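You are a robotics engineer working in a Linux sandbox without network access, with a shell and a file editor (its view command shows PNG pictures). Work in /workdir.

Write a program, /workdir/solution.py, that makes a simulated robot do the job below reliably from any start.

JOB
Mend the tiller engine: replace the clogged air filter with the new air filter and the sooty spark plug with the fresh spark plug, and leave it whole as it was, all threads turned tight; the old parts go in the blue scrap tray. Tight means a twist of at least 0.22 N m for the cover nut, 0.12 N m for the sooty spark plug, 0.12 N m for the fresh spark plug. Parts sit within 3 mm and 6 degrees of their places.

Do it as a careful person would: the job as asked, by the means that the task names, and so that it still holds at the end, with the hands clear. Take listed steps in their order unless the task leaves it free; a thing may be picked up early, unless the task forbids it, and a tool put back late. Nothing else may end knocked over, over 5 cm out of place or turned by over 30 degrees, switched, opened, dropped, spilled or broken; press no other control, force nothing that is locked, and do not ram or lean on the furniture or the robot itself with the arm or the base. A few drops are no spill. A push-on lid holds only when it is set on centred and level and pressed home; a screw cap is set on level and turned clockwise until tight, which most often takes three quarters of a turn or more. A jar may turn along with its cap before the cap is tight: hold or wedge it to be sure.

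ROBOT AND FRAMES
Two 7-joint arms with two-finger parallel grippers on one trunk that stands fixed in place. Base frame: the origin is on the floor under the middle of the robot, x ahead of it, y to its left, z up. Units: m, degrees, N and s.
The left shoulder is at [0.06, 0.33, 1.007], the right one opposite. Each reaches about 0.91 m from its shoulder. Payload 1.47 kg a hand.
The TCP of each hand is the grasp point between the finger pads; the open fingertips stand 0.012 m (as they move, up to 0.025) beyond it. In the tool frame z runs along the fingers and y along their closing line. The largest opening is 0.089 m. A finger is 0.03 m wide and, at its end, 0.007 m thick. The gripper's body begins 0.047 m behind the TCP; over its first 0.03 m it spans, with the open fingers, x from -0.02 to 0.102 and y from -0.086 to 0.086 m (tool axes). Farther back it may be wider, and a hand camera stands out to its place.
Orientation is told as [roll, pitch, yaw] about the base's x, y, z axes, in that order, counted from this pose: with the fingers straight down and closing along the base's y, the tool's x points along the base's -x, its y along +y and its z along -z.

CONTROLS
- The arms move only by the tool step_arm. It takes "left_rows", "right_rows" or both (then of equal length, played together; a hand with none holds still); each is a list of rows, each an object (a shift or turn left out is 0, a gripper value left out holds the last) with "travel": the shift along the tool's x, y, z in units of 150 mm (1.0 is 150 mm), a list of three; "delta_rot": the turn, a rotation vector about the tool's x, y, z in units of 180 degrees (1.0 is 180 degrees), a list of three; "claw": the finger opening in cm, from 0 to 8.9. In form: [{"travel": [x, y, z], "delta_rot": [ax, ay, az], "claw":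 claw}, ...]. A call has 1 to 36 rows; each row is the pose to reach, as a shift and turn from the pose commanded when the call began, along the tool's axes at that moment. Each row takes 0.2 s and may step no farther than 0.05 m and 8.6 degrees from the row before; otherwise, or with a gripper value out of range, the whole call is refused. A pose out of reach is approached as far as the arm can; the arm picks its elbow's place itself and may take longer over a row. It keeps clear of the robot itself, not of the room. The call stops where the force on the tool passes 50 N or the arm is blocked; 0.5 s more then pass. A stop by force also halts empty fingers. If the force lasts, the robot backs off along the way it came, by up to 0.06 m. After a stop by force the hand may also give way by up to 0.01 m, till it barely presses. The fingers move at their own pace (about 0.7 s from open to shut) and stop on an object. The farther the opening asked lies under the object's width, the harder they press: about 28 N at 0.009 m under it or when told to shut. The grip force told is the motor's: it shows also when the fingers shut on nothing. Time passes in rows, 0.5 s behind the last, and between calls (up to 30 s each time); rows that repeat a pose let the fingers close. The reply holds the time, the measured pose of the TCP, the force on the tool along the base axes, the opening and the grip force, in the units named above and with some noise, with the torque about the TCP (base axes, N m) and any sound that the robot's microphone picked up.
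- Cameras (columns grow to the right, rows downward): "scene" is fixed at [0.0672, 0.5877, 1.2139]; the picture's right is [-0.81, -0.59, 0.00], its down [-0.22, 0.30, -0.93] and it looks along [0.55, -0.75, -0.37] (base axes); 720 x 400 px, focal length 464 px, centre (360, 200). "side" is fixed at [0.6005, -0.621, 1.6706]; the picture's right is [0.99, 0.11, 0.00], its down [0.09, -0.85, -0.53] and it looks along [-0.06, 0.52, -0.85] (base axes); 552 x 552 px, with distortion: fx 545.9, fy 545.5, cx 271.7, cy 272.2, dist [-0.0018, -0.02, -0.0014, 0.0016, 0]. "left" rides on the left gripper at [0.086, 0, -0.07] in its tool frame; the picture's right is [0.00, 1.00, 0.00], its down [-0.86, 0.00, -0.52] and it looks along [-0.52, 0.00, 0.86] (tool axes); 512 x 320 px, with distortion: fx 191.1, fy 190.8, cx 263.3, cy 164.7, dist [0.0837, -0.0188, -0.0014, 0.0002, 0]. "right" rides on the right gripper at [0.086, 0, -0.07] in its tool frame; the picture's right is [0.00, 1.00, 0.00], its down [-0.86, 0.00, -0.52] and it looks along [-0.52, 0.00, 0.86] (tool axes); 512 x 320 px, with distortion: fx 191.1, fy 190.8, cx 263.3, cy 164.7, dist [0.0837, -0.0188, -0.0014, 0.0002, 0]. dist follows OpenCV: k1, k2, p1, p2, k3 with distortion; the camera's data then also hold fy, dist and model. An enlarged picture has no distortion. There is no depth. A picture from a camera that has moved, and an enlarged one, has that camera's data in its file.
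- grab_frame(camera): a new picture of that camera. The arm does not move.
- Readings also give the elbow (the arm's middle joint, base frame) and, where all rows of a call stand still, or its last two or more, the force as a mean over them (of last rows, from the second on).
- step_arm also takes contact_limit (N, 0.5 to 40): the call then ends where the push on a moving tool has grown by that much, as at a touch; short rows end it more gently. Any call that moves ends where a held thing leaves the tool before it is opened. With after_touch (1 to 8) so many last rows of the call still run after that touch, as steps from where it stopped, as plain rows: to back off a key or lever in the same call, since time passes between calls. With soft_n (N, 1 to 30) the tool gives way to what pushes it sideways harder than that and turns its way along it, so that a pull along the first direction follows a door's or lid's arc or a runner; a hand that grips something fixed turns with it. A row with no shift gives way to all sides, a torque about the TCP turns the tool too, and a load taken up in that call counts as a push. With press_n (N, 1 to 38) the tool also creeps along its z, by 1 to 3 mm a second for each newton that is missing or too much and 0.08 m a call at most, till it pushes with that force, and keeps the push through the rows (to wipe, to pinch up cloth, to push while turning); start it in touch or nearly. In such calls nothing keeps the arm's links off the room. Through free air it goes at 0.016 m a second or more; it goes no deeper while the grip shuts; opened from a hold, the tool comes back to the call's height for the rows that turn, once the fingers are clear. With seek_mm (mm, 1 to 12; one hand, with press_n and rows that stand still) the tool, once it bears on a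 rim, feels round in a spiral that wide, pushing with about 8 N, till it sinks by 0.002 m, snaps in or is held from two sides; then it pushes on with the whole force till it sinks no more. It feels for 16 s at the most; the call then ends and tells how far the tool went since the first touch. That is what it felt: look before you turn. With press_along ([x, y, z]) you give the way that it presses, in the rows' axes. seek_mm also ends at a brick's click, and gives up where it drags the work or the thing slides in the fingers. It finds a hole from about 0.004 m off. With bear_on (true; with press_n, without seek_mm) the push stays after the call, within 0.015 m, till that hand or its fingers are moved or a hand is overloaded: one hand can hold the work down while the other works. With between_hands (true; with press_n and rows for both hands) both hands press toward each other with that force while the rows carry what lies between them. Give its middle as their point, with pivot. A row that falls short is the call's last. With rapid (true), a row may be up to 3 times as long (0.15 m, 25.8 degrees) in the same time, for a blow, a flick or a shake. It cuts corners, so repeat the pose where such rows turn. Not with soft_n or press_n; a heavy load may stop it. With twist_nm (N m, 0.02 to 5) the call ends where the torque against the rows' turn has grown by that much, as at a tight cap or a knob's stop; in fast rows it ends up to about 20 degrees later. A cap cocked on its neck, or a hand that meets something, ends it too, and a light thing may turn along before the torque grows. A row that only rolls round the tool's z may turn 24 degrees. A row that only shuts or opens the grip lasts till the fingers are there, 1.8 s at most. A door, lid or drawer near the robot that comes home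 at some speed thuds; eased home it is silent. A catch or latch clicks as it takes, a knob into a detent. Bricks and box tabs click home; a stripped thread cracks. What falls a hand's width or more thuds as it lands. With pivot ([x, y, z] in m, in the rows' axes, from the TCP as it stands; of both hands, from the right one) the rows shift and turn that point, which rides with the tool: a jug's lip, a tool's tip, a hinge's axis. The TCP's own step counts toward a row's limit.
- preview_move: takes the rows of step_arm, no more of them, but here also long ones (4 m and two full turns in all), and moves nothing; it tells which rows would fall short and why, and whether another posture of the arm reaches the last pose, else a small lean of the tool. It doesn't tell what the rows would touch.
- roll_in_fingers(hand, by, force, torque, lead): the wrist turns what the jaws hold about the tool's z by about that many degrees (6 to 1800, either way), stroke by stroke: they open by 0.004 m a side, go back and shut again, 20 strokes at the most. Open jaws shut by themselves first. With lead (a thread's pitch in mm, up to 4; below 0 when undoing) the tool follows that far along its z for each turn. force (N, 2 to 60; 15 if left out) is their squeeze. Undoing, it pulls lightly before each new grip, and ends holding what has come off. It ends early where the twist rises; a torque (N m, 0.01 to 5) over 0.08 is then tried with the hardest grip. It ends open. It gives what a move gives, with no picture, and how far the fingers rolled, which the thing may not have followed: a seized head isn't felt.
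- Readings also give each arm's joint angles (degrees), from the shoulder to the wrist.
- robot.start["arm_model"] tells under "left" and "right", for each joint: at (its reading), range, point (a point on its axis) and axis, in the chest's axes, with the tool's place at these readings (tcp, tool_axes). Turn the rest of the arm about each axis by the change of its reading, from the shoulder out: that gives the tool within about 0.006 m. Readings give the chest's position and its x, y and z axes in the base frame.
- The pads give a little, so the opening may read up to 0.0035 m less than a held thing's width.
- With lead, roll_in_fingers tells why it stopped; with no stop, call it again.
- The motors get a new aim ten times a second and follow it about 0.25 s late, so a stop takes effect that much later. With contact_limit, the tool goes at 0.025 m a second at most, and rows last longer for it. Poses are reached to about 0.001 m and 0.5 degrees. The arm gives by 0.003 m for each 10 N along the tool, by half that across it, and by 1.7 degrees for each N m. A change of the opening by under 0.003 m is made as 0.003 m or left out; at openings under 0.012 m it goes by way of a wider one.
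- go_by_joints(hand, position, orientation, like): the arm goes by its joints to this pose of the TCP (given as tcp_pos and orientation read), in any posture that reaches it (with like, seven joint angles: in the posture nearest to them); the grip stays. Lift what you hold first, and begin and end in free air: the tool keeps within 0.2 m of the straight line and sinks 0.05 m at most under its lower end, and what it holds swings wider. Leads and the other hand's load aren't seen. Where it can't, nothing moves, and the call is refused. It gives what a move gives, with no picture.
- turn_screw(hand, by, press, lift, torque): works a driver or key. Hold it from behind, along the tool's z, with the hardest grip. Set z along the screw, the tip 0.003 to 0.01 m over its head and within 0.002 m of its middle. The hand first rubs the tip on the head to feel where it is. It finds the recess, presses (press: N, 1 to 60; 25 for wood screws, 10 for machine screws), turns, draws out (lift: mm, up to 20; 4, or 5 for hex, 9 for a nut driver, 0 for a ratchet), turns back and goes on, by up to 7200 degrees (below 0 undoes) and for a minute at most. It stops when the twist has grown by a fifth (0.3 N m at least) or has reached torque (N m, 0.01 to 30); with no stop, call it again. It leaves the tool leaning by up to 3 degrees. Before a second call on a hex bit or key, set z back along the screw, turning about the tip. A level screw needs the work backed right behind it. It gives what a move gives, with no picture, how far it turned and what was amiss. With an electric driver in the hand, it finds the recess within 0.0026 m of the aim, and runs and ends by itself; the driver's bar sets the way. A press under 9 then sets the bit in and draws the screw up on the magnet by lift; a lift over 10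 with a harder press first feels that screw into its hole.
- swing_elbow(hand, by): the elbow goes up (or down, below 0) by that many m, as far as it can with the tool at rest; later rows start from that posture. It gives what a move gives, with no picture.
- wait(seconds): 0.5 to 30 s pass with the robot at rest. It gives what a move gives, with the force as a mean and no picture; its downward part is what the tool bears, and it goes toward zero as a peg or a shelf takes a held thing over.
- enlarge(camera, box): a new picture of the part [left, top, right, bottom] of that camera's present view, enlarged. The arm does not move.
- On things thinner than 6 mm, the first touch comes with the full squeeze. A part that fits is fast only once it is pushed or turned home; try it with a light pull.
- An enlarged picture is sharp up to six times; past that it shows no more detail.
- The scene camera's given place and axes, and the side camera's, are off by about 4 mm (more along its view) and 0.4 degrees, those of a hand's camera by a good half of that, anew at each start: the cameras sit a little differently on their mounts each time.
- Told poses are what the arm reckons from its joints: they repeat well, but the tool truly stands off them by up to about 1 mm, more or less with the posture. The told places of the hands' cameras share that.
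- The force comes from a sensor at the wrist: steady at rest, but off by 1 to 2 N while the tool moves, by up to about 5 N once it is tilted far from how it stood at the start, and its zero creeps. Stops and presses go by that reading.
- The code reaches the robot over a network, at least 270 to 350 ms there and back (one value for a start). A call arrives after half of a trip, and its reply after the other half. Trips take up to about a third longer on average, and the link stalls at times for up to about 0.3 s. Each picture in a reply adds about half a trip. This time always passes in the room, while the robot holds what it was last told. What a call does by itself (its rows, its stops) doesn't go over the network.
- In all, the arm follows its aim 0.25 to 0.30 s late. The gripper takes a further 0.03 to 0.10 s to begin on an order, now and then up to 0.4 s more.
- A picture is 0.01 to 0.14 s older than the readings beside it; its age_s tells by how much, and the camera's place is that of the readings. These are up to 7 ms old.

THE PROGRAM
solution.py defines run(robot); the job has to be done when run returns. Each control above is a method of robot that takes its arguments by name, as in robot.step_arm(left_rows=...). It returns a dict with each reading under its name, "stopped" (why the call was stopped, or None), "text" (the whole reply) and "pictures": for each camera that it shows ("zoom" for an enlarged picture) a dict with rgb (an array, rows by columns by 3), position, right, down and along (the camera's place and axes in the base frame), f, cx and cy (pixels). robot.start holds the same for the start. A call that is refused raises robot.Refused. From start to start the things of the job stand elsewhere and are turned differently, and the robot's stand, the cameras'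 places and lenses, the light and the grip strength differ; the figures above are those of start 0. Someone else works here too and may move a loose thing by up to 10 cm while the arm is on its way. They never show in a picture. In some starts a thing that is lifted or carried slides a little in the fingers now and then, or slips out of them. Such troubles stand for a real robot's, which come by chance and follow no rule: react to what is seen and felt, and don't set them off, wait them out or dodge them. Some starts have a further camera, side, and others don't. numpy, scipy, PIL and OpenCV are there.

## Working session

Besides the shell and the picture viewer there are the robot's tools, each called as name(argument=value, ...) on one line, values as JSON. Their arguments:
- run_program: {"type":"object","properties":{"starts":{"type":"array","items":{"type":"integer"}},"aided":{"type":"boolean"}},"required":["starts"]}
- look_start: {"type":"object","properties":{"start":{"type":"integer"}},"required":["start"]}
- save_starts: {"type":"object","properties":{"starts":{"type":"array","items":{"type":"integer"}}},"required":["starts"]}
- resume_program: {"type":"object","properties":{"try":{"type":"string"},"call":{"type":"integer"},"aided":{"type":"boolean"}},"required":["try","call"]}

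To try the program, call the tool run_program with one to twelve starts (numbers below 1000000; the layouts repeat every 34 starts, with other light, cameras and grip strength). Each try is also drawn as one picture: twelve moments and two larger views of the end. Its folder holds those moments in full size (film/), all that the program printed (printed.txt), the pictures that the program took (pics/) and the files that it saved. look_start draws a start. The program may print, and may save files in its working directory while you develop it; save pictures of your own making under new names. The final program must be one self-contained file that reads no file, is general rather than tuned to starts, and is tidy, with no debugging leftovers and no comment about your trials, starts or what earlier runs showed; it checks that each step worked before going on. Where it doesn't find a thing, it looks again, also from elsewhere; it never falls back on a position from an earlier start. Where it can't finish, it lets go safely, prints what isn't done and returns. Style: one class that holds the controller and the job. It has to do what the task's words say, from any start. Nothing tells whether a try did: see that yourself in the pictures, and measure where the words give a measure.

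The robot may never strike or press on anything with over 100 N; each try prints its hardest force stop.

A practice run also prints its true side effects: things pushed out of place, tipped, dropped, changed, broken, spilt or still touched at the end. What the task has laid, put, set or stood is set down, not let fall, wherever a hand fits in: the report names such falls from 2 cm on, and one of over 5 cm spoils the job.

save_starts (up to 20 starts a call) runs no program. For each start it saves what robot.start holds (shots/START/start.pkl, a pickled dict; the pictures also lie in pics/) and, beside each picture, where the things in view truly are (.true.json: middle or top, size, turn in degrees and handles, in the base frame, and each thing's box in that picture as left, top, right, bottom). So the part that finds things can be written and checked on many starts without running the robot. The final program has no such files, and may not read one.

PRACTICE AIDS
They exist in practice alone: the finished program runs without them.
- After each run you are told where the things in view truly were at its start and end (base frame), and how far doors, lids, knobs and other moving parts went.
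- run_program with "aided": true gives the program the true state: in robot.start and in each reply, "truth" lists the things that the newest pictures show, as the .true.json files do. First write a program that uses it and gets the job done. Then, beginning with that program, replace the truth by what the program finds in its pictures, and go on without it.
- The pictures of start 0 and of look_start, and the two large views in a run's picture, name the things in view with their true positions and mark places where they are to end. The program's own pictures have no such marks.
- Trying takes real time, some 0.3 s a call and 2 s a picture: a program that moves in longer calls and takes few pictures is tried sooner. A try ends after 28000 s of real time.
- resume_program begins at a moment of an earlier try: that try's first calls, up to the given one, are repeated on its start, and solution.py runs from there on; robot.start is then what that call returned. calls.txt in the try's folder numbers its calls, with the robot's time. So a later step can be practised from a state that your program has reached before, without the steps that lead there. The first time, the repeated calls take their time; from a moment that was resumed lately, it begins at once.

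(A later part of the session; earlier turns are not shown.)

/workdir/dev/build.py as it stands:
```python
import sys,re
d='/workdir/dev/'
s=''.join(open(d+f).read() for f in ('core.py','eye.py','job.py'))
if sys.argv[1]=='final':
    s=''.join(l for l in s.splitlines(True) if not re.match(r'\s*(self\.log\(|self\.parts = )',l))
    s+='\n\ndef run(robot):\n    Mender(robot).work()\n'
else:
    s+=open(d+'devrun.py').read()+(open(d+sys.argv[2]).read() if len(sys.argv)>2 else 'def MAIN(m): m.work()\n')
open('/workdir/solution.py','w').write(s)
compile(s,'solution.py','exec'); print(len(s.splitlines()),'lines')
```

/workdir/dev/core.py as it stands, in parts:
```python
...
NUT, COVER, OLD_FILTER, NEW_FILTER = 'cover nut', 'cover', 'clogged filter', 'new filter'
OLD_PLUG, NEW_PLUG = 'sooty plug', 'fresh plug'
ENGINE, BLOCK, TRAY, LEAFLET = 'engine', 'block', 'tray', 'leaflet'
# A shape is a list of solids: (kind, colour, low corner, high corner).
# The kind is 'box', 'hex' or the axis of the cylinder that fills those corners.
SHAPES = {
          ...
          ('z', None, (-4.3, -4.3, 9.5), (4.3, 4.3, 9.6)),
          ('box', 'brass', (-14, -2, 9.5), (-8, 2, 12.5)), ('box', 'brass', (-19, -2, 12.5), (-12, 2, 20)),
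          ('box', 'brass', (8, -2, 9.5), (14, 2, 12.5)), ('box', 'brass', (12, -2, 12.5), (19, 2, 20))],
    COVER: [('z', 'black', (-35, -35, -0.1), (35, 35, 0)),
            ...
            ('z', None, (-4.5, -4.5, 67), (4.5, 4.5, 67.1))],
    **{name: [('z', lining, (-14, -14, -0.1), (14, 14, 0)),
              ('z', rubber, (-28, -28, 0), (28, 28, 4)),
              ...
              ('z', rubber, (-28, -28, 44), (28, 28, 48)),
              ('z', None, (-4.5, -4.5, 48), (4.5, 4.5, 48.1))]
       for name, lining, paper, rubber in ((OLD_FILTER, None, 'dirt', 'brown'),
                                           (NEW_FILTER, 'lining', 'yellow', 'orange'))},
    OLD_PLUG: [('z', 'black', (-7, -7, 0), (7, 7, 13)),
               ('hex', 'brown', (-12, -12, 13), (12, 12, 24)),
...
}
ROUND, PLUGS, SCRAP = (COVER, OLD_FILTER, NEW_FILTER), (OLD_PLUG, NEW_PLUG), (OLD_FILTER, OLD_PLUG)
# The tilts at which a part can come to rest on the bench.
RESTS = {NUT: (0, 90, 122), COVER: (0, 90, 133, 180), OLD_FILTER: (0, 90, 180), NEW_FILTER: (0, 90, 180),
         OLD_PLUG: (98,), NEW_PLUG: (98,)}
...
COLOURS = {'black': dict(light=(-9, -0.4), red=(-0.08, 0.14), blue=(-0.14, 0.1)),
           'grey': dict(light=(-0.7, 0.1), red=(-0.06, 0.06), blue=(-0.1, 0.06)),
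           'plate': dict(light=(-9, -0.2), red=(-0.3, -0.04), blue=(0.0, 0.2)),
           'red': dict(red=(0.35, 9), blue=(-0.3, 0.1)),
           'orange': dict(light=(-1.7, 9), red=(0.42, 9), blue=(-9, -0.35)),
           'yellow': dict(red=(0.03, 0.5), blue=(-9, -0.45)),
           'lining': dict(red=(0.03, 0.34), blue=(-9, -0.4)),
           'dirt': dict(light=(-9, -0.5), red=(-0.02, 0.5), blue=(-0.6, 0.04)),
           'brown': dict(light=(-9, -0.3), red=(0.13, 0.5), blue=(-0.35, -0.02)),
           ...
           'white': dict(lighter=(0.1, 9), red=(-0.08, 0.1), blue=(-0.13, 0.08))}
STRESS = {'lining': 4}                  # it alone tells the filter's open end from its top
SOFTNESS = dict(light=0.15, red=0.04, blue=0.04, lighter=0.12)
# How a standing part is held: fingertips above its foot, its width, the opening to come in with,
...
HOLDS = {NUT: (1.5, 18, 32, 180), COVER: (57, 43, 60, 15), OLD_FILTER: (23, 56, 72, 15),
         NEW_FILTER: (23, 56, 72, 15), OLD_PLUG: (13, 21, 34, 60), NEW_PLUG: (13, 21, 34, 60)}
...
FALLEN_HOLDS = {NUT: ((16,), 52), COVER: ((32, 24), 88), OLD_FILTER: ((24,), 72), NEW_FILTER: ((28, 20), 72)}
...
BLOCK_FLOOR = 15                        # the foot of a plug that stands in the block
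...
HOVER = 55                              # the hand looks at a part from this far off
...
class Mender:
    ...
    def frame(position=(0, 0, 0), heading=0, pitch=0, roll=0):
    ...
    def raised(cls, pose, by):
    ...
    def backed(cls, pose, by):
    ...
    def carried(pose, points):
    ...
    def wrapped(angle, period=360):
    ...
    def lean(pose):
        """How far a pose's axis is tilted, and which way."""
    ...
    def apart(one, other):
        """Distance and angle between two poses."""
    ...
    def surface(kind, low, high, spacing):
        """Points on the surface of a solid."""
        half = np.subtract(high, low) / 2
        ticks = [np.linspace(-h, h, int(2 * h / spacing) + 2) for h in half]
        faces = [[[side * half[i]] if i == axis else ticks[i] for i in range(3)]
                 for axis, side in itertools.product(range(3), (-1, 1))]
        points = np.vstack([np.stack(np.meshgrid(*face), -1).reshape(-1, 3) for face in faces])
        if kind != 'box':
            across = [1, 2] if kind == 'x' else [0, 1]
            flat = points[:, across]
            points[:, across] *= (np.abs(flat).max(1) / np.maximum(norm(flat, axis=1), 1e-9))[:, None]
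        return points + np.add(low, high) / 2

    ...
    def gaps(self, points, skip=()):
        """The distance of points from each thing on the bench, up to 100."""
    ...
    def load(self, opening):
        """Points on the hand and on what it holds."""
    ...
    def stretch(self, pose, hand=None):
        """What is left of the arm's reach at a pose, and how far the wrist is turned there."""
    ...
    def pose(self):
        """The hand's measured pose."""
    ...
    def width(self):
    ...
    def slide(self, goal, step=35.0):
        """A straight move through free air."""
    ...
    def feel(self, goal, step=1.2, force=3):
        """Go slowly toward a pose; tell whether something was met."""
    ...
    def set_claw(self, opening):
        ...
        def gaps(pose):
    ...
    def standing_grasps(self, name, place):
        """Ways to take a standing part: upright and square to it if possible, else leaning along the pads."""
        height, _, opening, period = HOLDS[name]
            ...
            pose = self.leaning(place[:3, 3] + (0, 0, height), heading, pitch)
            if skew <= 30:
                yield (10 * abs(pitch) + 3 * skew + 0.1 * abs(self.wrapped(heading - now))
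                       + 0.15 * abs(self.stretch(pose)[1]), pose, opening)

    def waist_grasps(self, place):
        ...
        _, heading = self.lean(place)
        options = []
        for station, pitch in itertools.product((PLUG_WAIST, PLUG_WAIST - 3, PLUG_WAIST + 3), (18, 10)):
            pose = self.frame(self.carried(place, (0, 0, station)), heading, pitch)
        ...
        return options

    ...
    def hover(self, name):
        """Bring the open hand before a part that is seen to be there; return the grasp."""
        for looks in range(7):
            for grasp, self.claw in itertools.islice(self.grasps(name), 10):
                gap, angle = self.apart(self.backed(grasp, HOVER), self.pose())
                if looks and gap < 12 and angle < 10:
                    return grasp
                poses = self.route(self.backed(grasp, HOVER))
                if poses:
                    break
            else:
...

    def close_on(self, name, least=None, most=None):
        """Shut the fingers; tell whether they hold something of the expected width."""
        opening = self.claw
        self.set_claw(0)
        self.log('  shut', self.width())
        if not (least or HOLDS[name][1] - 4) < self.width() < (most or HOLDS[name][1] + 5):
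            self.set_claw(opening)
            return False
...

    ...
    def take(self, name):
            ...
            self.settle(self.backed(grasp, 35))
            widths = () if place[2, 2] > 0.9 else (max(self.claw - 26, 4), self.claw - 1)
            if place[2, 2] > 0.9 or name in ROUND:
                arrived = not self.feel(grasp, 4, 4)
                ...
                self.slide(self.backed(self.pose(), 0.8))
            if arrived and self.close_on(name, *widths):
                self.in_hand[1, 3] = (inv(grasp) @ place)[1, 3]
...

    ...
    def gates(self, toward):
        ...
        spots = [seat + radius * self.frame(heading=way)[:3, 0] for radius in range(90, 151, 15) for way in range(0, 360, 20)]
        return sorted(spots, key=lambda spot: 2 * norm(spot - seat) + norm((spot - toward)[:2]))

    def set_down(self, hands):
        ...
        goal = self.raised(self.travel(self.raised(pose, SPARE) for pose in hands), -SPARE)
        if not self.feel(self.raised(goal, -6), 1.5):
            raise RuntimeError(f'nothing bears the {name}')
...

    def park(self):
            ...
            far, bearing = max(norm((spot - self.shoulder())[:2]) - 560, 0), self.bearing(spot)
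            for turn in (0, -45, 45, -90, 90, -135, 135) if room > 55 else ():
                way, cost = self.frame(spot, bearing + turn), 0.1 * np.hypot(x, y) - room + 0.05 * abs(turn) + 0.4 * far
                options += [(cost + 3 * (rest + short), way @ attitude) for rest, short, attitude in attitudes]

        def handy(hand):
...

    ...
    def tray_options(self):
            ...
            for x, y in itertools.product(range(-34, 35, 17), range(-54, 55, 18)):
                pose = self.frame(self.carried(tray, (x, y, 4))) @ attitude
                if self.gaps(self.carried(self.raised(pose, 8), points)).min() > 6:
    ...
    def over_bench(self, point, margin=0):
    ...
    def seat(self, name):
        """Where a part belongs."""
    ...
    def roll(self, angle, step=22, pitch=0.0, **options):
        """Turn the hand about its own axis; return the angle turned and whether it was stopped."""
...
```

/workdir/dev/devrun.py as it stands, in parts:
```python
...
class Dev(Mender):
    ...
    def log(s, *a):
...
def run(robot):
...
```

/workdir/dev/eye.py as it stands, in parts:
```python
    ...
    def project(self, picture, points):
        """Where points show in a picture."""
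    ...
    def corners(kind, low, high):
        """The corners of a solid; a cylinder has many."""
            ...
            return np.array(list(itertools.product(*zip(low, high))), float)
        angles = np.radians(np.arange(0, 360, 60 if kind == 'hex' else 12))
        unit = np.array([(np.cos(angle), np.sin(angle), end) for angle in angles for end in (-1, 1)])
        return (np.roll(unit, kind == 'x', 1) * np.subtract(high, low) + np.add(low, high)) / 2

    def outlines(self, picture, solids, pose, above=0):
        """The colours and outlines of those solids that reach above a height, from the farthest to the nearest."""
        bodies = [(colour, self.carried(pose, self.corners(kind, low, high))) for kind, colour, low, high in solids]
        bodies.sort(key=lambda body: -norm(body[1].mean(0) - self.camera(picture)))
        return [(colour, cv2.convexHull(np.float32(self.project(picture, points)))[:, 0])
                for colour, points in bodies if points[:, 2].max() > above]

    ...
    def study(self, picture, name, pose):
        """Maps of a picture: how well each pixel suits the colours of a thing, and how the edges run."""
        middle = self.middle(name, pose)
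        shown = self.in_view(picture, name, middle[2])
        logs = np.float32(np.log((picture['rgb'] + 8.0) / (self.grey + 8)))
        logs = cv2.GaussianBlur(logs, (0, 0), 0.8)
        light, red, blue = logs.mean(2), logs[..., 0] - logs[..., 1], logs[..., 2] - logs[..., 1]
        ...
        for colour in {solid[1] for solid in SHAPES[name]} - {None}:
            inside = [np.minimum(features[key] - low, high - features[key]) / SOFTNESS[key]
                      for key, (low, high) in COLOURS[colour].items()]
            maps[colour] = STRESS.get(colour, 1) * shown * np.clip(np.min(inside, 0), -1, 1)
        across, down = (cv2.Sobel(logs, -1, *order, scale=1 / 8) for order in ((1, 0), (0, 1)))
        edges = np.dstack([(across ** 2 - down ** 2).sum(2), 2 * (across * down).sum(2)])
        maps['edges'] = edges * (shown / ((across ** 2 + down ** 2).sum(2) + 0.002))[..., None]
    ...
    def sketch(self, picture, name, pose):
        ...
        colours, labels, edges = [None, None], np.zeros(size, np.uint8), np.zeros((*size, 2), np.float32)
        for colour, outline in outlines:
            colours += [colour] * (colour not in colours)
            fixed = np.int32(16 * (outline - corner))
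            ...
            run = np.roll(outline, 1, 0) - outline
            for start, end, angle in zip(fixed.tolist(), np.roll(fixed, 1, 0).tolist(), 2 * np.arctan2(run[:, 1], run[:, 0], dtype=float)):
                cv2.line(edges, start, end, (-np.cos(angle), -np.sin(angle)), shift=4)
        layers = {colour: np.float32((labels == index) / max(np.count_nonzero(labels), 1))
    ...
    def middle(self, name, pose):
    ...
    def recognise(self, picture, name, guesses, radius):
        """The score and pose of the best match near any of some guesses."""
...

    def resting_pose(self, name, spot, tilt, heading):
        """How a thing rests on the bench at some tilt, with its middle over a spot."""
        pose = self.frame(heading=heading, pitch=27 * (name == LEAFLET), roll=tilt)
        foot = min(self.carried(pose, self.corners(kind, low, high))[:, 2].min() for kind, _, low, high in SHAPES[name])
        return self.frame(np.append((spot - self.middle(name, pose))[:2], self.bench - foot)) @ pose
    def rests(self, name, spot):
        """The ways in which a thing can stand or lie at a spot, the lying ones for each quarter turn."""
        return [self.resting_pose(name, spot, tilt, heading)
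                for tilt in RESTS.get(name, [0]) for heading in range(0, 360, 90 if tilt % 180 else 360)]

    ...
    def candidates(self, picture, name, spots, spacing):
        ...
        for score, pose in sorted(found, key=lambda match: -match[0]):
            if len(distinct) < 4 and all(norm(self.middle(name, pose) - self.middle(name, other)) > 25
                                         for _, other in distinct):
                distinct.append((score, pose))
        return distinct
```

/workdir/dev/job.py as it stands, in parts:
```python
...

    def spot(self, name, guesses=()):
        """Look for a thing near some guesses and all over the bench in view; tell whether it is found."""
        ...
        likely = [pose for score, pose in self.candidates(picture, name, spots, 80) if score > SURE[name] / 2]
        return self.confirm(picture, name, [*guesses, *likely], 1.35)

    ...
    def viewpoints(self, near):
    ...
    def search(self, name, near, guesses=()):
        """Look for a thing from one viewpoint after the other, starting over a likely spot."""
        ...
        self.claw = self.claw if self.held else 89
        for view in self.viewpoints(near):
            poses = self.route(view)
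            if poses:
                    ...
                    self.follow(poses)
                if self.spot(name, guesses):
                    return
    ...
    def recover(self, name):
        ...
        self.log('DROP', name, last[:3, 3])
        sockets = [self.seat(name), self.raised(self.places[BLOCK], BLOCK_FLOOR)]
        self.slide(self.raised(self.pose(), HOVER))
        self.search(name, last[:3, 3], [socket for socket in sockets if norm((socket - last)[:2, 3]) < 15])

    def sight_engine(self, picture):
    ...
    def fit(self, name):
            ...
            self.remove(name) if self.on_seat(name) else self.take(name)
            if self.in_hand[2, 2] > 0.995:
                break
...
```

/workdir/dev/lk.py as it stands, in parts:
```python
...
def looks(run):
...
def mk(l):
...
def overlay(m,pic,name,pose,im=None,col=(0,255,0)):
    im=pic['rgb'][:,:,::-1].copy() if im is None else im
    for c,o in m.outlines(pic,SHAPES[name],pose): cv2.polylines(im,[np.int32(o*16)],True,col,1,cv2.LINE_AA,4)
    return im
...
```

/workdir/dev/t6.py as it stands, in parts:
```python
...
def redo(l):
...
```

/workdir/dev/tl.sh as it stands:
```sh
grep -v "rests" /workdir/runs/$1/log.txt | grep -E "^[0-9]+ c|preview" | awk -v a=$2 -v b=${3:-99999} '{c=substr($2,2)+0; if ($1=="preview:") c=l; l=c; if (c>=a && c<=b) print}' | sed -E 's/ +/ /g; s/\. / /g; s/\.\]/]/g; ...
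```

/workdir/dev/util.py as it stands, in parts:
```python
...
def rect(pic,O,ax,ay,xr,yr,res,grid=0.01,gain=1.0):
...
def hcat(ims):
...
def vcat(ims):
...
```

```bash
cd /workdir; export OMP_NUM_THREADS=1; echo == 36; sh dev/tl.sh 029_start36 296 999 16; echo == 55; sh dev/tl.sh 029_start55 202 999 14;  echo == 54; sh dev/tl.sh 029_start54 312 999 8; echo == 42; sh dev/tl.sh 029_start42 487 999 14
```

```text
== 36
c296 shut 72.8
c305 see cover 2.31 at [ 588 -402 774] h 0 shift 1.2 err [-0.5 0.2] yaw -42.0 tilt 0
c311 shut 43.9
c312 low cover [ 16 -89 92] 0
c318 slip_on cover 0.1
c322 see cover 1.24 at [ 600 -132 865] h 90 shift 0.0 err [-0 0.5] yaw -11.0 tilt 0
c322 step 5 cover nut
c326 see cover nut 1.67 at [ 604 -274 747] h [122 41] shift 0.4 err [2.4 0.4] yaw 130.0 tilt 121
c333 shut 38.0
c342 see cover nut 1.43 at [ 585 -409 747] h [ 122 -120] shift 8.2 err [6.4 2.7] yaw 81.0 tilt 90
c346 see cover nut 1.51 at [ 589 -407 749] h [ 90 -11] shift 4.7 err [1.8 1.4] yaw 81.0 tilt 90
c350 see cover nut 1.43 at [ 584 -409 747] h [ 122 -120] shift 5.2 err [6.7 3 ] yaw 81.0 tilt 90
c354 see cover nut 1.49 at [ 589 -408 749] h [ 90 -12] shift 4.9 err [2.1 1.5] yaw 81.0 tilt 90
c358 see cover nut 1.44 at [ 584 -409 747] h [ 122 -121] shift 5.1 err [6.9 3.2] yaw 81.0 tilt 90
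c362 see cover nut 1.49 at [ 589 -407 749] h [ 90 -12] shift 5.1 err [2.1 1.5] yaw 81.0 tilt 90
c366 see cover nut 1.48 at [ 584 -409 747] h [ 122 -124] shift 5.0 err [6.9 2.8] yaw 81.0 tilt 90
== 55
c202 DROP new filter [ 627.66 -142.6 942.9 ]
c206 cand new filter [0.51, 0.42, 0.39, 0.31]
c207 see new filter 0.26 at [ 474 -212 767] h [90 97] shift 19.0 err [373.9 28 ] yaw 97.0 tilt 180
c208 see new filter 0.89 at [ 850 -186 763] h 0 shift 5.0 err [-2.3 1.9] yaw 97.0 tilt 180
c209 see new filter 0.31 at [647 173 767] h [ 90 -94] shift 1.5 err [ 201.3 -356.5] yaw 97.0 tilt 180
c212 cand new filter [0.49, 0.31, 0.25, 0.24]
c213 see new filter 0.11 at [ 473 -205 763] h 0 shift 16.9 err [374.9 21.2] yaw 97.0 tilt 180
c216 cand new filter [1.9, 0.38, 0.37, 0.36]
c217 see new filter 1.75 at [ 849 -186 763] h 0 shift 1.1 err [-1.1 1.7] yaw 97.0 tilt 180
c221 see new filter 1.52 at [ 847 -185 763] h 0 shift 1.7 err [0.5 1.5] yaw 97.0 tilt 180
c226 shut 55.7
c235 see new filter 2.01 at [ 473 -381 763] h [180 -90] shift 3.0 err [-1.2 -0.1] yaw 75.0 tilt 180
c239 see new filter 1.81 at [ 473 -380 763] h 0 shift 0.9 err [-0.5 -0.7] yaw 75.0 tilt 180
c243 see new filter 2.05 at [ 473 -381 763] h [180 -90] shift 0.5 err [-0.9 -0.4] yaw 75.0 tilt 180
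== 54
c314 slip_on cover 0.0
c318 see cover 1.09 at [ 600 -181 865] h 91 shift 0.8 err [-1.1 -2.2] yaw -1.0 tilt 0
c318 step 5 cover nut
c322 see cover nut 2.11 at [ 595 -289 750] h 145 shift 17.9 err [-0.8 -0.6] yaw -36.0 tilt 0
c322 FAILED no way to take the cover nut le "solution.py", line 1439, in armed_do
c324 END
== 42
c487 DROP sooty plug [508.26 165.31 840.5 ]
c491 cand sooty plug [1.29, 0.75, 0.71, 0.63]
c492 see sooty plug 1.55 at [477 125 749] h [ 98 -102] shift 4.1 err [ 0.4 -0.7] yaw 154.0 tilt 98
c493 see sooty plug 0.65 at [381 162 749] h [ 98 -50] shift 29.5 err [ 96.2 -38.4] yaw 154.0 tilt 98
c494 see sooty plug 0.8 at [396 135 749] h [ 98 -91] shift 14.7 err [ 80.9 -10.6] yaw 154.0 tilt 98
c495 see sooty plug 0.75 at [396 78 749] h [98 89] shift 37.5 err [80.7 46 ] yaw 154.0 tilt 98
c499 see sooty plug 1.61 at [478 126 749] h [ 98 -104] shift 2.3 err [-1 -2.5] yaw 154.0 tilt 98
c503 see sooty plug 1.5 at [477 125 749] h [ 98 -104] shift 1.7 err [-0.4 -0.8] yaw 154.0 tilt 98
c507 see sooty plug 1.58 at [478 126 749] h [ 98 -104] shift 1.6 err [-0.8 -2.4] yaw 154.0 tilt 98
c511 see sooty plug 1.52 at [477 125 749] h [ 98 -104] shift 1.4 err [-0.3 -1.1] yaw 154.0 tilt 98
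c515 see sooty plug 1.65 at [478 127 749] h [ 98 -103] shift 1.6 err [-1.1 -2.5] yaw 154.0 tilt 98
c521 shut 23.9
c521 FAILED no clear way for the hand e)
c528 END
```

```bash
cd /workdir/dev; export OMP_NUM_THREADS=1; python lk.py 029_start36:326,342,346 029_start55:235,239,221 029_start49:165,158 029_start50:321 2>&1 | tail -3; sh tl.sh 029_start50 313 375 20; grep -A1 -E "c(239|221) " ../runs/029_start55/log.txt | grep rests | cut -c1-200
```

```text
    l=[l for l in looks(run) if l['call']==int(c)][0]; m=mk(l); pic=load(l['file'])
      ~~~~~~~~~~~~~~~~~~~~~~~~~~~~~~~~~~~~~~~~~~~~^^^
IndexError: list index out of range
c313 DROP cover nut [587.14 -54.47 919.1 ]
c317 cand cover nut [0.94, 0.14, 0.13, 0.12]
c318 see cover nut 1.62 at [457 -41 747] h [122 112] shift 1.6 err [1.8 0 ] yaw 21.0 tilt 121
c322 see cover nut 1.29 at [458 -39 747] h [122 110] shift 2.3 err [ 1.1 -2.1] yaw 21.0 tilt 121
c330 shut 0.0
c331 missed cover nut True 52.0 [ 0.56 0.17 -2.84]
c336 see cover nut 1.24 at [451 -54 747] h [122 142] shift 16.6 err [ 0.8 -2 ] yaw 49.0 tilt 121
c340 see cover nut 1.3 at [450 -55 747] h [122 142] shift 1.3 err [ 1.8 -1.1] yaw 49.0 tilt 121
c348 shut 0.0
c349 missed cover nut True 51.6 [ 0.11 -0.08 -1.76]
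c354 see cover nut 1.35 at [463 -44 747] h [122 142] shift 16.7 err [ 2.8 -1.6] yaw 54.0 tilt 121
c358 see cover nut 1.35 at [464 -44 747] h [122 142] shift 0.4 err [ 2.4 -1.6] yaw 54.0 tilt 121
c367 shut 37.2
379 c221    rests [(1.52, 0, 0), (1.52, 0, 0), (-0.25, 90, -122), (-0.22, 90, 7), (-0.25, 90, 58), (-0.28, 90, -161), (1.21, 180, -90)]
409 c239    rests [(1.65, 180, -90), (1.81, 0, 0), (0.64, 90, -112), (-0.01, 90, -41), (0.69, 90, 79), (0.76, 90, 174), (1.65, 180, -90)]
414 c243    rests [(1.44, 0, 0), (1.44, 0, 0), (0.29, 90, -60), (0.25, 90, -20), (0.28, 90, 59), (0.47, 90, 170), (2.05, 180, -90)]
```

```bash
cd /workdir/dev; export OMP_NUM_THREADS=1; python lk.py 029_start36:326,342,346 029_start55:235,239,221 029_start49:165,158 029_start50:322 2>&1 | tail -3
```

```text
(no output)
```

View /workdir/dev/m1.png

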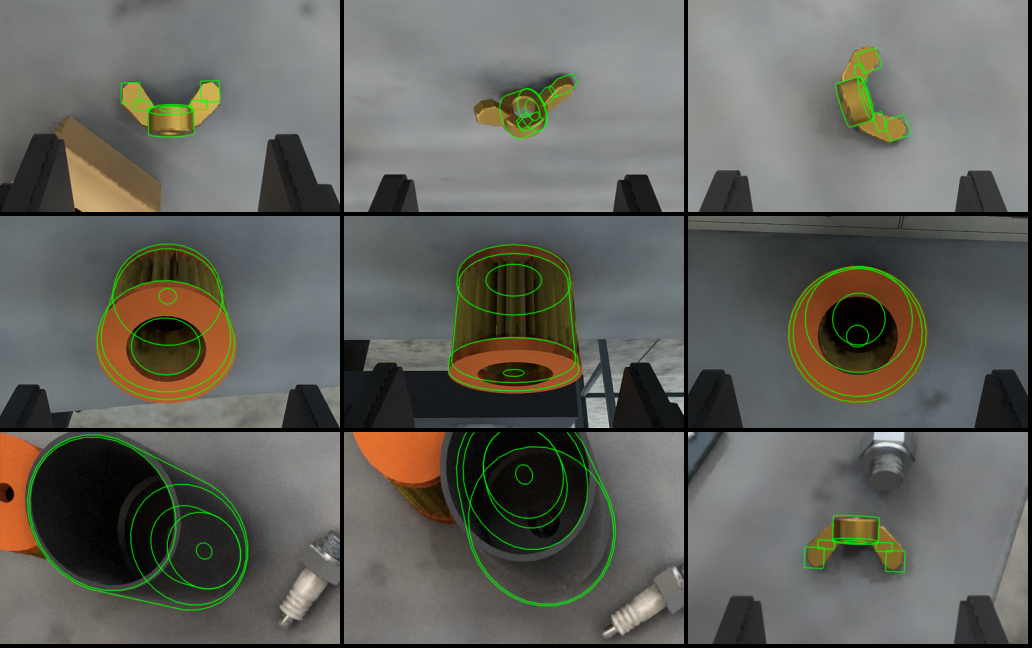

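```bash
cd /workdir/dev; export OMP_NUM_THREADS=1; python - <<'E'
from lk import *
ims=[]
for r,c in (('029_start36',326),('029_start50',322),('029_start36',346)):
    l=[l for l in looks(r) if l['call']==c][0]; P=l['pose']; pic=load(l['file'])
    im=rect(pic,P[:3,3]/1000,P[:3,0],P[:3,2],(-0.024,0.024),(-0.004,0.026),0.00014,0.004); ims.append(im)
cv2.imwrite('m1.png',hcat(ims))
E
```

```text
(no output)
```

View /workdir/dev/m1.png

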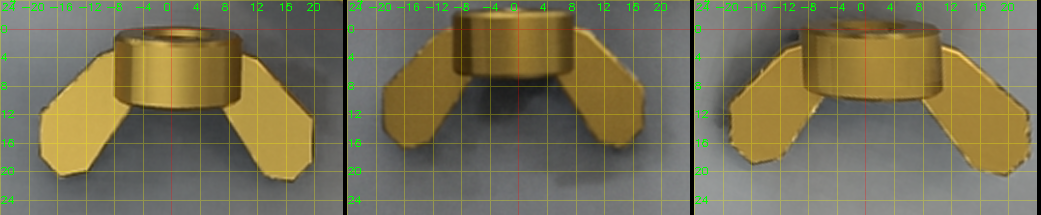

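```bash
cd /workdir/dev; export OMP_NUM_THREADS=1; python - <<'E'
s=open('core.py').read()
def rep(a,b):
    global s
    assert s.count(a)==1,(s.count(a),a)
    s=s.replace(a,b)
rep("""# The kind is 'box', 'hex' or the axis of the cylinder that fills those corners.""","""# The kind is 'box', 'wing', 'hex' or the axis of the cylinder that fills those corners.""")
rep("""          ('box', 'brass', (-14, -2, 9.5), (-8, 2, 12.5)), ('box', 'brass', (-19, -2, 12.5), (-12, 2, 20)),
          ('box', 'brass', (8, -2, 9.5), (14, 2, 12.5)), ('box', 'brass', (12, -2, 12.5), (19, 2, 20))],""","""          ('wing', 'brass', (-19, -1.7, 2), (-8, 1.7, 20)), ('wing', 'brass', (8, -1.7, 2), (19, 1.7, 20))],""")
rep("""    **{name: [('z', lining, (-14, -14, -0.1), (14, 14, 0)),""","""    **{name: [('z', mouth, (-15, -15, -0.1), (15, 15, 0)),""")
rep("""              ('z', None, (-4.5, -4.5, 48), (4.5, 4.5, 48.1))]
       for name, lining, paper, rubber in ((OLD_FILTER, None, 'dirt', 'brown'),
                                           (NEW_FILTER, 'lining', 'yellow', 'orange'))},""","""              ('patch', lid, (-13, -13, 48), (13, 13, 48.1)),
              ('z', None, (-5, -5, 48.1), (5, 5, 48.2))]
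       for name, mouth, rubber, paper, lid in ((OLD_FILTER, None, 'brown', 'dirt', 'brown'),
                                               (NEW_FILTER, 'hollow', 'orange', 'yellow', 'lid'))},""")
rep("""# The kind is 'box', 'wing', 'hex' or the axis of the cylinder that fills those corners.""","""# The kind is 'box', 'wing', 'hex', 'patch' (a disc without edges) or the axis of a cylinder.""")
rep("""ROUND, PLUGS, SCRAP =""","""WING = [(-1, -1), (-0.6, -1), (1, 0.05), (1, 0.65), (0.55, 1), (-0.1, 0.9), (-1, 0)]    # its outline in its corners
ROUND, PLUGS, SCRAP =""")
rep("""           'lining': dict(red=(0.03, 0.34), blue=(-9, -0.4)),
""","""           'lid': dict(red=(0.42, 9)),
           'hollow': dict(red=(-9, 0.42)),
""")
rep("""STRESS = {'lining': 4}                  # it alone tells the filter's open end from its top
""","""TELLTALE = {'lid': 5, 'hollow': 5}      # what a mismatch costs there: they alone tell the filter's ends apart
""")
rep("""        if kind != 'box':
            across""","""        if kind not in ('box', 'wing'):
            across""")
rep("""            if kind != 'box':
                axis""","""            if kind not in ('box', 'wing'):
                axis""")
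rep("""            if skew <= 30:
                yield (10 * abs(pitch) + 3 * skew + 0.1 * abs(self.wrapped(heading - now))
                       + 0.15 * abs(self.stretch(pose)[1]), pose, opening)
""","""            cost = 10 * abs(pitch) + 0.1 * abs(self.wrapped(heading - now)) + 0.15 * abs(self.stretch(pose)[1])
            if skew <= 30:
                yield cost + 3 * skew, pose, opening
            elif skew == 90:    # by the nut's wings, just to move it
                yield cost + 500, pose, FALLEN_HOLDS[name][1]
""")
rep("""        for looks in range(7):
            for grasp, self.claw in itertools.islice(self.grasps(name), 10):
                gap, angle = self.apart(self.backed(grasp, HOVER), self.pose())
                if looks and gap < 12 and angle < 10:
                    return grasp
                poses""","""        for looks in range(7):
            grasps = list(itertools.islice(self.grasps(name), 10))
            for grasp, self.claw in grasps if looks else ():
                gap, angle = self.apart(self.backed(grasp, HOVER), self.pose())
                if gap < 12 and angle < 10:
                    return grasp
            for grasp, self.claw in grasps:
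                poses""")
rep("""    def close_on(self, name, least=None, most=None):
        \"\"\"Shut the fingers; tell whether they hold something of the expected width.\"\"\"
        opening = self.claw
        self.set_claw(0)
        self.log('  shut', self.width())
        if not (least or HOLDS[name][1] - 4) < self.width() < (most or HOLDS[name][1] + 5):
""","""    def gripped_square(self, name):
        return -4 < self.width() - HOLDS[name][1] < 5

    def close_on(self, name, anyhow=False):
        \"\"\"Shut the fingers; tell whether they hold something of the expected width.\"\"\"
        opening = self.claw
        self.set_claw(0)
        self.log('  shut', self.width())
        if not (max(opening - 26, 4) < self.width() < opening + 1 if anyhow else self.gripped_square(name)):
""")
rep("""            widths = () if place[2, 2] > 0.9 else (max(self.claw - 26, 4), self.claw - 1)
""","")
rep("""self.close_on(name, *widths)""","""self.close_on(name, anyhow=True)""")
rep("""        return sorted(spots, key=lambda spot: 2 * norm(spot - seat) + norm((spot - toward)[:2]))
""","""        return sorted(spots, key=lambda spot: 2 * norm(spot - seat) + self.way_cost(spot, toward))

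    def way_cost(self, one, other):
        \"\"\"The length of the way between two spots, and more if it leads over things on which a part would topple.\"\"\"
        points = np.linspace(one, other, 12) * (1, 1, 0) + (0, 0, self.bench + 15)
        return norm((other - one)[:2]) + 5 * max(45 - self.gaps(points, [TRAY]).min(), 0)
""")
rep("""        options = []
        for x, y in itertools.product(range(-130, 131, 20), range(-290, -60, 20)):""","""        options, here = [], self.pose()[:3, 3]
        for x, y in itertools.product(range(-110, 131, 20), range(-290, -60, 20)):""")
rep("""            for turn in (0, -45, 45, -90, 90, -135, 135) if room > 55 else ():
                way, cost = self.frame(spot, bearing + turn), 0.1 * np.hypot(x, y) - room + 0.05 * abs(turn) + 0.4 * far
                options += [(cost + 3 * (rest + short), way @ attitude) for rest, short, attitude in attitudes]
""","""            cost = 0.2 * self.way_cost(here, spot) - min(room, 80) + 0.4 * far
            for turn in (0, -45, 45, -90, 90, -135, 135) if room > 55 else ():
                way = self.frame(spot, bearing + turn)
                options += [(cost + 0.05 * abs(turn) + 3 * (rest + short), way @ pose) for rest, short, pose in attitudes]
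""")
rep("""self.carried(tray, (x, y, 4))""","""self.carried(tray, (x, y, 7))""")
rep("""        if not self.feel(self.raised(goal, -6), 1.5):""","""        if not self.feel(self.raised(goal, -9), 1.5):""")
open('core.py','w').write(s)

s=open('eye.py').read()
rep("""        angles = np.radians(np.arange(0, 360, 60 if kind == 'hex' else 12))
        unit = np.array([(np.cos(angle), np.sin(angle), end) for angle in angles for end in (-1, 1)])
        return (np.roll(unit, kind == 'x', 1) * np.subtract(high, low) + np.add(low, high)) / 2
""","""        if kind == 'wing':
            unit = [(out * np.sign(low[0]), side, up) for out, up in WING for side in (-1, 1)]
        else:
            angles = np.radians(np.arange(0, 360, 60 if kind == 'hex' else 12))
            unit = [(np.cos(angle), np.sin(angle), end) for angle in angles for end in (-1, 1)]
        return (np.roll(unit, kind == 'x', 1) * np.subtract(high, low) + np.add(low, high)) / 2
""")
rep("""maps[colour] = STRESS.get(colour, 1) * shown * np.clip(np.min(inside, 0), -1, 1)""","""maps[colour] = shown * np.clip(np.min(inside, 0), -TELLTALE.get(colour, 1), 1)""")
rep("""        \"\"\"The colours and outlines of those solids that reach above a height, from the farthest to the nearest.\"\"\"
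        bodies = [(colour, self.carried(pose, self.corners(kind, low, high))) for kind, colour, low, high in solids]
""","""        \"\"\"Those solids that reach above a height with their outlines, from the farthest to the nearest.\"\"\"
        bodies = [(solid, self.carried(pose, self.corners(solid[0], *solid[2:]))) for solid in solids]
""")
rep("""        return [(colour, cv2.convexHull(np.float32(self.project(picture, points)))[:, 0])
                for colour, points in bodies""","""        return [(solid, cv2.convexHull(np.float32(self.project(picture, points)))[:, 0])
                for solid, points in bodies""")
rep("""        for colour, outline in outlines:
""","""        for (kind, colour, _, _), outline in outlines:
""")
rep("""            for start, end, angle in zip(fixed.tolist(), np.roll(fixed, 1, 0).tolist(), 2 * np.arctan2(run[:, 1], run[:, 0], dtype=float)):
""","""            angles = 2 * np.arctan2(run[:, 1], run[:, 0], dtype=float) if kind != 'patch' else ()
            for start, end, angle in zip(fixed.tolist(), np.roll(fixed, 1, 0).tolist(), angles):
""")
rep("""            if len(distinct) < 4 and all(norm(self.middle(name, pose) - self.middle(name, other)) > 25
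                                         for _, other in distinct):
                distinct.append((score, pose))
""","""            middle = self.middle(name, pose)
            if len(distinct) < 4 and all(norm(middle - self.middle(name, other)) > 25 for _, other in distinct):
                distinct += [(score, pose)] * bool(name == ENGINE or self.over_bench(middle))
""")
open('eye.py','w').write(s)

s=open('job.py').read()
rep("""    def spot(self, name, guesses=()):""","""    def spot(self, name, guesses=(), doubt=1.35):""")
rep("""[*guesses, *likely], 1.35)""","""[*guesses, *likely], doubt)""")
rep("""        for view in self.viewpoints(near):
""","""        for doubt, view in itertools.product((1.35, 1.05), self.viewpoints(near)):
""")
rep("""self.spot(name, guesses):""","""self.spot(name, guesses, doubt):""")
rep("""        sockets = [self.seat(name), self.raised(self.places[BLOCK], BLOCK_FLOOR)]
        self.slide(self.raised(self.pose(), HOVER))
        self.search(name, last[:3, 3], [socket for socket in sockets if norm((socket - last)[:2, 3]) < 15])
""","""        sockets = [self.seat(name), *[self.raised(self.places[BLOCK], BLOCK_FLOOR)] * (name in PLUGS)]
        self.slide(self.raised(self.pose(), HOVER))
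        within = 70 if name in ROUND else 25
        self.search(name, last[:3, 3], [socket for socket in sockets if norm((socket - last)[:2, 3]) < within])
""")
rep("""            if self.in_hand[2, 2] > 0.995:""","""            if self.in_hand[2, 2] > 0.995 and self.gripped_square(name):""")
open('job.py','w').write(s)
E
cat > t7.py <<'E'
from t6 import *
res={}
for d in sorted(sum([glob.glob(f'/workdir/runs/{r}_*') for r in sys.argv[2:]],[]))[int(sys.argv[1])::2]:
    for l in looks(os.path.basename(d)):
        t=l['truth']
        if not t or 'centre' not in t or not l['file'] or l['name'] not in (NUT,NEW_FILTER,OLD_FILTER): continue
        if norm((np.array(t['centre'])*1000-mk(l).middle(l['name'],l['pose']))[:2])>12: continue
        m,pic,sc,P,e,lg=redo(l); tilt=m.lean(P)[0]
        alt=max([x[0] for x in lg[0] if abs(x[1]-tilt)>10 or (tilt>10 and tilt<170 and abs(m.wrapped(x[2]-m.lean(P)[1]))>60)],default=-9)
        res.setdefault((l['name'],round(t['tilt']/30)*30),[]).append((sc,l['score'],norm(e[:2]),sc-alt,abs(tilt-t['tilt']),int(d.split('start')[1]),l['call']))
pickle.dump(res,open(f'/tmp/t7_{sys.argv[1]}.pkl','wb'))
E
cat > t7s.py <<'E'
import pickle,numpy as np
r={}
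for i in (0,1):
    for k,v in pickle.load(open(f'/tmp/t7_{i}.pkl','rb')).items(): r.setdefault(k,[]).extend(v)
for k,v in sorted(r.items()):
    v=np.array(v); print(k,len(v),'score',np.sort(v[:,0])[:2].round(2),np.median(v[:,0]).round(2),'was',np.median(v[:,1]).round(2),'err',np.median(v[:,2]).round(1),v[:,2].max().round(1),'margin',np.sort(v[:,3])[:3].round(2),'wrong',v[v[:,4]>10][:,5:].astype(int).tolist())
E
sed -i 's/for c,o in m.outlines/for c,o in m.outlines/' lk.py; (python t7.py 0 029 & python t7.py 1 029; wait); python t7s.py
```

```text
('clogged filter', 0) 29 score [-0.12 -0.04] 1.83 was 1.83 err 1.3 7.8 margin [0.31 0.34 0.35] wrong []
('clogged filter', 30) 2 score [1.15 2.01] 1.58 was 1.6 err 8.3 9.0 margin [0.02 0.65] wrong [[51, 195], [51, 199]]
('clogged filter', 90) 1 score [2.38] 2.38 was 2.4 err 2.6 2.6 margin [0.32] wrong []
('clogged filter', 180) 4 score [1.41 1.62] 1.72 was 1.6 err 0.8 2.6 margin [0.07 0.09 0.13] wrong []
('cover nut', 0) 54 score [1.83 1.83] 2.13 was 1.87 err 1.4 4.0 margin [1.17 1.18 1.23] wrong []
('cover nut', 90) 7 score [1.51 1.51] 1.57 was 1.48 err 6.9 7.4 margin [0.2  0.22 0.27] wrong [[36, 342], [36, 350], [36, 358], [36, 366]]
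('cover nut', 120) 9 score [1.67 1.72] 1.82 was 1.35 err 2.7 4.1 margin [0.49 0.55 0.55] wrong []
('new filter', 0) 33 score [0.98 1.45] 2.05 was 2.05 err 1.5 5.6 margin [0.   0.11 0.83] wrong []
('new filter', 90) 6 score [1.47 1.61] 1.78 was 1.79 err 1.4 4.8 margin [0.08 0.12 0.12] wrong []
('new filter', 180) 10 score [0.89 1.58] 1.77 was 1.81 err 1.2 3.0 margin [-0.    0.08  0.13] wrong [[55, 208], [55, 217], [55, 239], [55, 247], [55, 255]]
```

```bash
cd /workdir/dev; export OMP_NUM_THREADS=1; python - <<'E'
from t6 import *
L=looks('029_start55'); ims=[]
for c in (208,217,239):
    l=[l for l in L if l['call']==c][0]; m,pic,sc,P,e,lg=redo(l); print(c,lg[0])
    for tilt in (0,180):
        Q=m.resting_pose(NEW_FILTER,np.array(l['truth']['centre'])*1000,tilt,0); s,Q=m.recognise(pic,NEW_FILTER,[Q],18); print('  ',tilt,round(s,2),m.parts)
        ims.append(cv2.resize(overlay(m,pic,NEW_FILTER,Q),(340,212),interpolation=cv2.INTER_AREA))
cv2.imwrite('m1.png',vcat([hcat(ims[::2]),hcat(ims[1::2])]))
E
```

```text
208 [(0.89, 0, 0), (0.89, 0, 0), (0.38, 90, -94), (0.41, 90, 22), (0.38, 90, 86), (0.42, 90, 146), (0.89, 180, -90)]
   0 0.89 {'hollow': 0.0, 'orange': 0.07, 'yellow': 0.16, 'lid': 0.0, 'edges': 0.7}
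   180 0.89 {'lid': 0.0, 'orange': 0.07, 'yellow': 0.16, 'hollow': 0.0, 'edges': 0.7}
217 [(1.58, 0, 0), (1.58, 0, 0), (0.04, 90, -87), (-0.08, 90, 25), (0.04, 90, 58), (0.0, 90, -176), (1.5, 180, -90)]
   0 1.58 {'hollow': 0.0, 'orange': 0.57, 'yellow': 0.04, 'lid': -0.32, 'edges': 1.34}
   180 1.48 {'lid': 0.0, 'orange': 0.62, 'yellow': 0.04, 'hollow': -0.47, 'edges': 1.37}
239 [(1.61, 180, -90), (1.79, 0, 0), (0.91, 90, -101), (-0.31, 90, -41), (0.72, 90, 95), (0.25, 90, 155), (1.61, 180, -90)]
   0 1.75 {'hollow': 0.0, 'orange': 0.33, 'yellow': 0.51, 'lid': -0.02, 'edges': 1.02}
   180 1.45 {'lid': 0.0, 'orange': 0.32, 'yellow': 0.51, 'hollow': -0.2, 'edges': 0.84}
```

View /workdir/dev/m1.png

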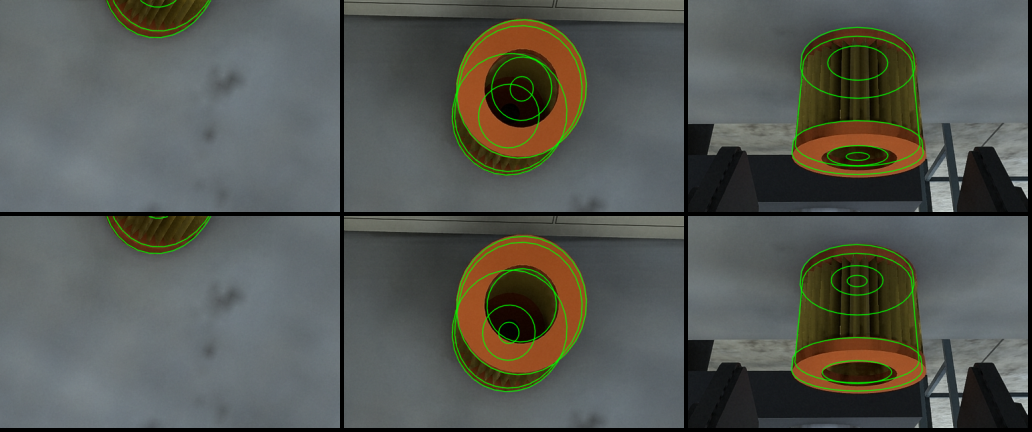

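```bash
cd /workdir/dev; export OMP_NUM_THREADS=1; python - <<'E'
s=open('core.py').read()
def rep(a,b):
    global s
    assert s.count(a)==1,(s.count(a),a)
    s=s.replace(a,b)
a=s.index("    **{name: [('z', mouth"); b=s.index("    OLD_PLUG: [('z', 'black', (-7")
s=s[:a]+"""    OLD_FILTER: [('z', 'brown', (-28, -28, 0), (28, 28, 4)),
                 ('z', 'dirt', (-27, -27, 4), (27, 27, 44)),
                 ('z', 'brown', (-28, -28, 44), (28, 28, 48))],
    NEW_FILTER: [('patch', 'mouth', (-12, -12, -0.1), (12, 12, 0)),
                 ('z', 'orange', (-28, -28, 0), (28, 28, 4)),
                 ('z', 'yellow', (-27, -27, 4), (27, 27, 44)),
                 ('z', 'orange', (-28, -28, 44), (28, 28, 48)),
                 ('patch', 'lid', (-14, -14, 48), (14, 14, 48.1)),
                 ('patch', None, (-6.5, -6.5, 48.1), (6.5, 6.5, 48.2))],
"""+s[b:]
rep("""           'lid': dict(red=(0.42, 9)),
           'hollow': dict(red=(-9, 0.42)),
""","")
rep("""TELLTALE = {'lid': 5, 'hollow': 5}      # what a mismatch costs there: they alone tell the filter's ends apart
""","""# Only these patches tell the new filter's ends apart, so a mismatch weighs more: one is orange, the other is not.
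TELLTALE = {'lid': 5, 'mouth': -5}
""")
rep("""# The tilts at which a part can come to rest on the bench.""","""# The tilts at which a part can come to rest on the bench; lying level, the nut rolls onto a wing.""")
open('core.py','w').write(s)
s=open('eye.py').read()
rep("""            inside = [np.minimum(features[key] - low, high - features[key]) / SOFTNESS[key]
                      for key, (low, high) in COLOURS[colour].items()]
            maps[colour] = shown * np.clip(np.min(inside, 0), -TELLTALE.get(colour, 1), 1)
""","""            inside = [np.minimum(features[key] - low, high - features[key]) / SOFTNESS[key]
                      for key, (low, high) in COLOURS.get(colour, COLOURS['orange']).items()]
            weight = TELLTALE.get(colour, 1)
            maps[colour] = shown * np.clip(weight * np.min(inside, 0), -abs(weight), 1)
""")
rep("""    def resting_pose(self, name, spot, tilt, heading):""","""    def resting_pose(self, name, spot, tilt, heading, spin=0):""")
rep("""pitch=27 * (name == LEAFLET), roll=tilt)
""","""pitch=27 * (name == LEAFLET), roll=tilt) @ self.frame(heading=spin)
""")
rep("""        return [self.resting_pose(name, spot, tilt, heading)
                for tilt in RESTS.get(name, [0]) for heading in range(0, 360, 90 if tilt % 180 else 360)]""","""        return [self.resting_pose(name, spot, tilt, heading, spin)
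                for tilt in RESTS.get(name, [0]) for heading in range(0, 360, 90 if tilt % 180 else 360)
                for spin in ((-22, 22) if (name, tilt) == (NUT, 90) else (0,))]""")
open('eye.py','w').write(s)
E
(python t7.py 0 029 & python t7.py 1 029; wait); python t7s.py
```

```text
('clogged filter', 0) 29 score [-0.06 -0.  ] 1.87 was 1.83 err 1.3 7.6 margin [-0. -0. -0.] wrong []
('clogged filter', 30) 2 score [1.21 2.  ] 1.6 was 1.6 err 8.7 9.0 margin [-0. -0.] wrong [[51, 195], [51, 199]]
('clogged filter', 90) 1 score [2.41] 2.41 was 2.4 err 2.7 2.7 margin [0.] wrong []
('clogged filter', 180) 4 score [1.39 1.59] 1.61 was 1.6 err 0.8 2.6 margin [-0. -0.  0.] wrong [[54, 178]]
('cover nut', 0) 54 score [1.83 1.83] 2.13 was 1.87 err 1.4 4.0 margin [1.17 1.18 1.23] wrong []
('cover nut', 90) 7 score [2.02 2.03] 2.05 was 1.48 err 0.8 2.3 margin [0.47 0.5  0.51] wrong []
('cover nut', 120) 9 score [1.67 1.72] 1.82 was 1.35 err 2.7 4.1 margin [0.44 0.49 0.53] wrong []
('new filter', 0) 33 score [0.98 1.45] 2.0 was 2.05 err 1.6 5.6 margin [0.   0.   0.37] wrong []
('new filter', 90) 6 score [1.47 1.56] 1.84 was 1.79 err 1.4 4.8 margin [0.01 0.11 0.12] wrong []
('new filter', 180) 10 score [0.89 1.76] 1.81 was 1.81 err 1.2 3.0 margin [-0.    0.05  0.09] wrong [[55, 208]]
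```

```bash
cd /workdir/dev; python - <<'E'
s=open('core.py').read()
def rep(a,b):
    global s
    assert s.count(a)==1,(s.count(a),a)
    s=s.replace(a,b)
rep("TELLTALE = {'lid': 5, 'mouth': -5}","TELLTALE = {'lid': ('orange', 5), 'mouth': ('orange', -5)}")
rep("OLD_FILTER: (0, 90, 180), NEW_FILTER: (0, 90, 180),","OLD_FILTER: (0, 90), NEW_FILTER: (0, 90, 180),")
open('core.py','w').write(s)
s=open('eye.py').read()
rep("""            inside = [np.minimum(features[key] - low, high - features[key]) / SOFTNESS[key]
                      for key, (low, high) in COLOURS.get(colour, COLOURS['orange']).items()]
            weight = TELLTALE.get(colour, 1)
""","""            tested, weight = TELLTALE.get(colour, (colour, 1))
            inside = [np.minimum(features[key] - low, high - features[key]) / SOFTNESS[key]
                      for key, (low, high) in COLOURS[tested].items()]
""")
open('eye.py','w').write(s)
E
python build.py dev m_slip.py
```

```text
1463 lines
```

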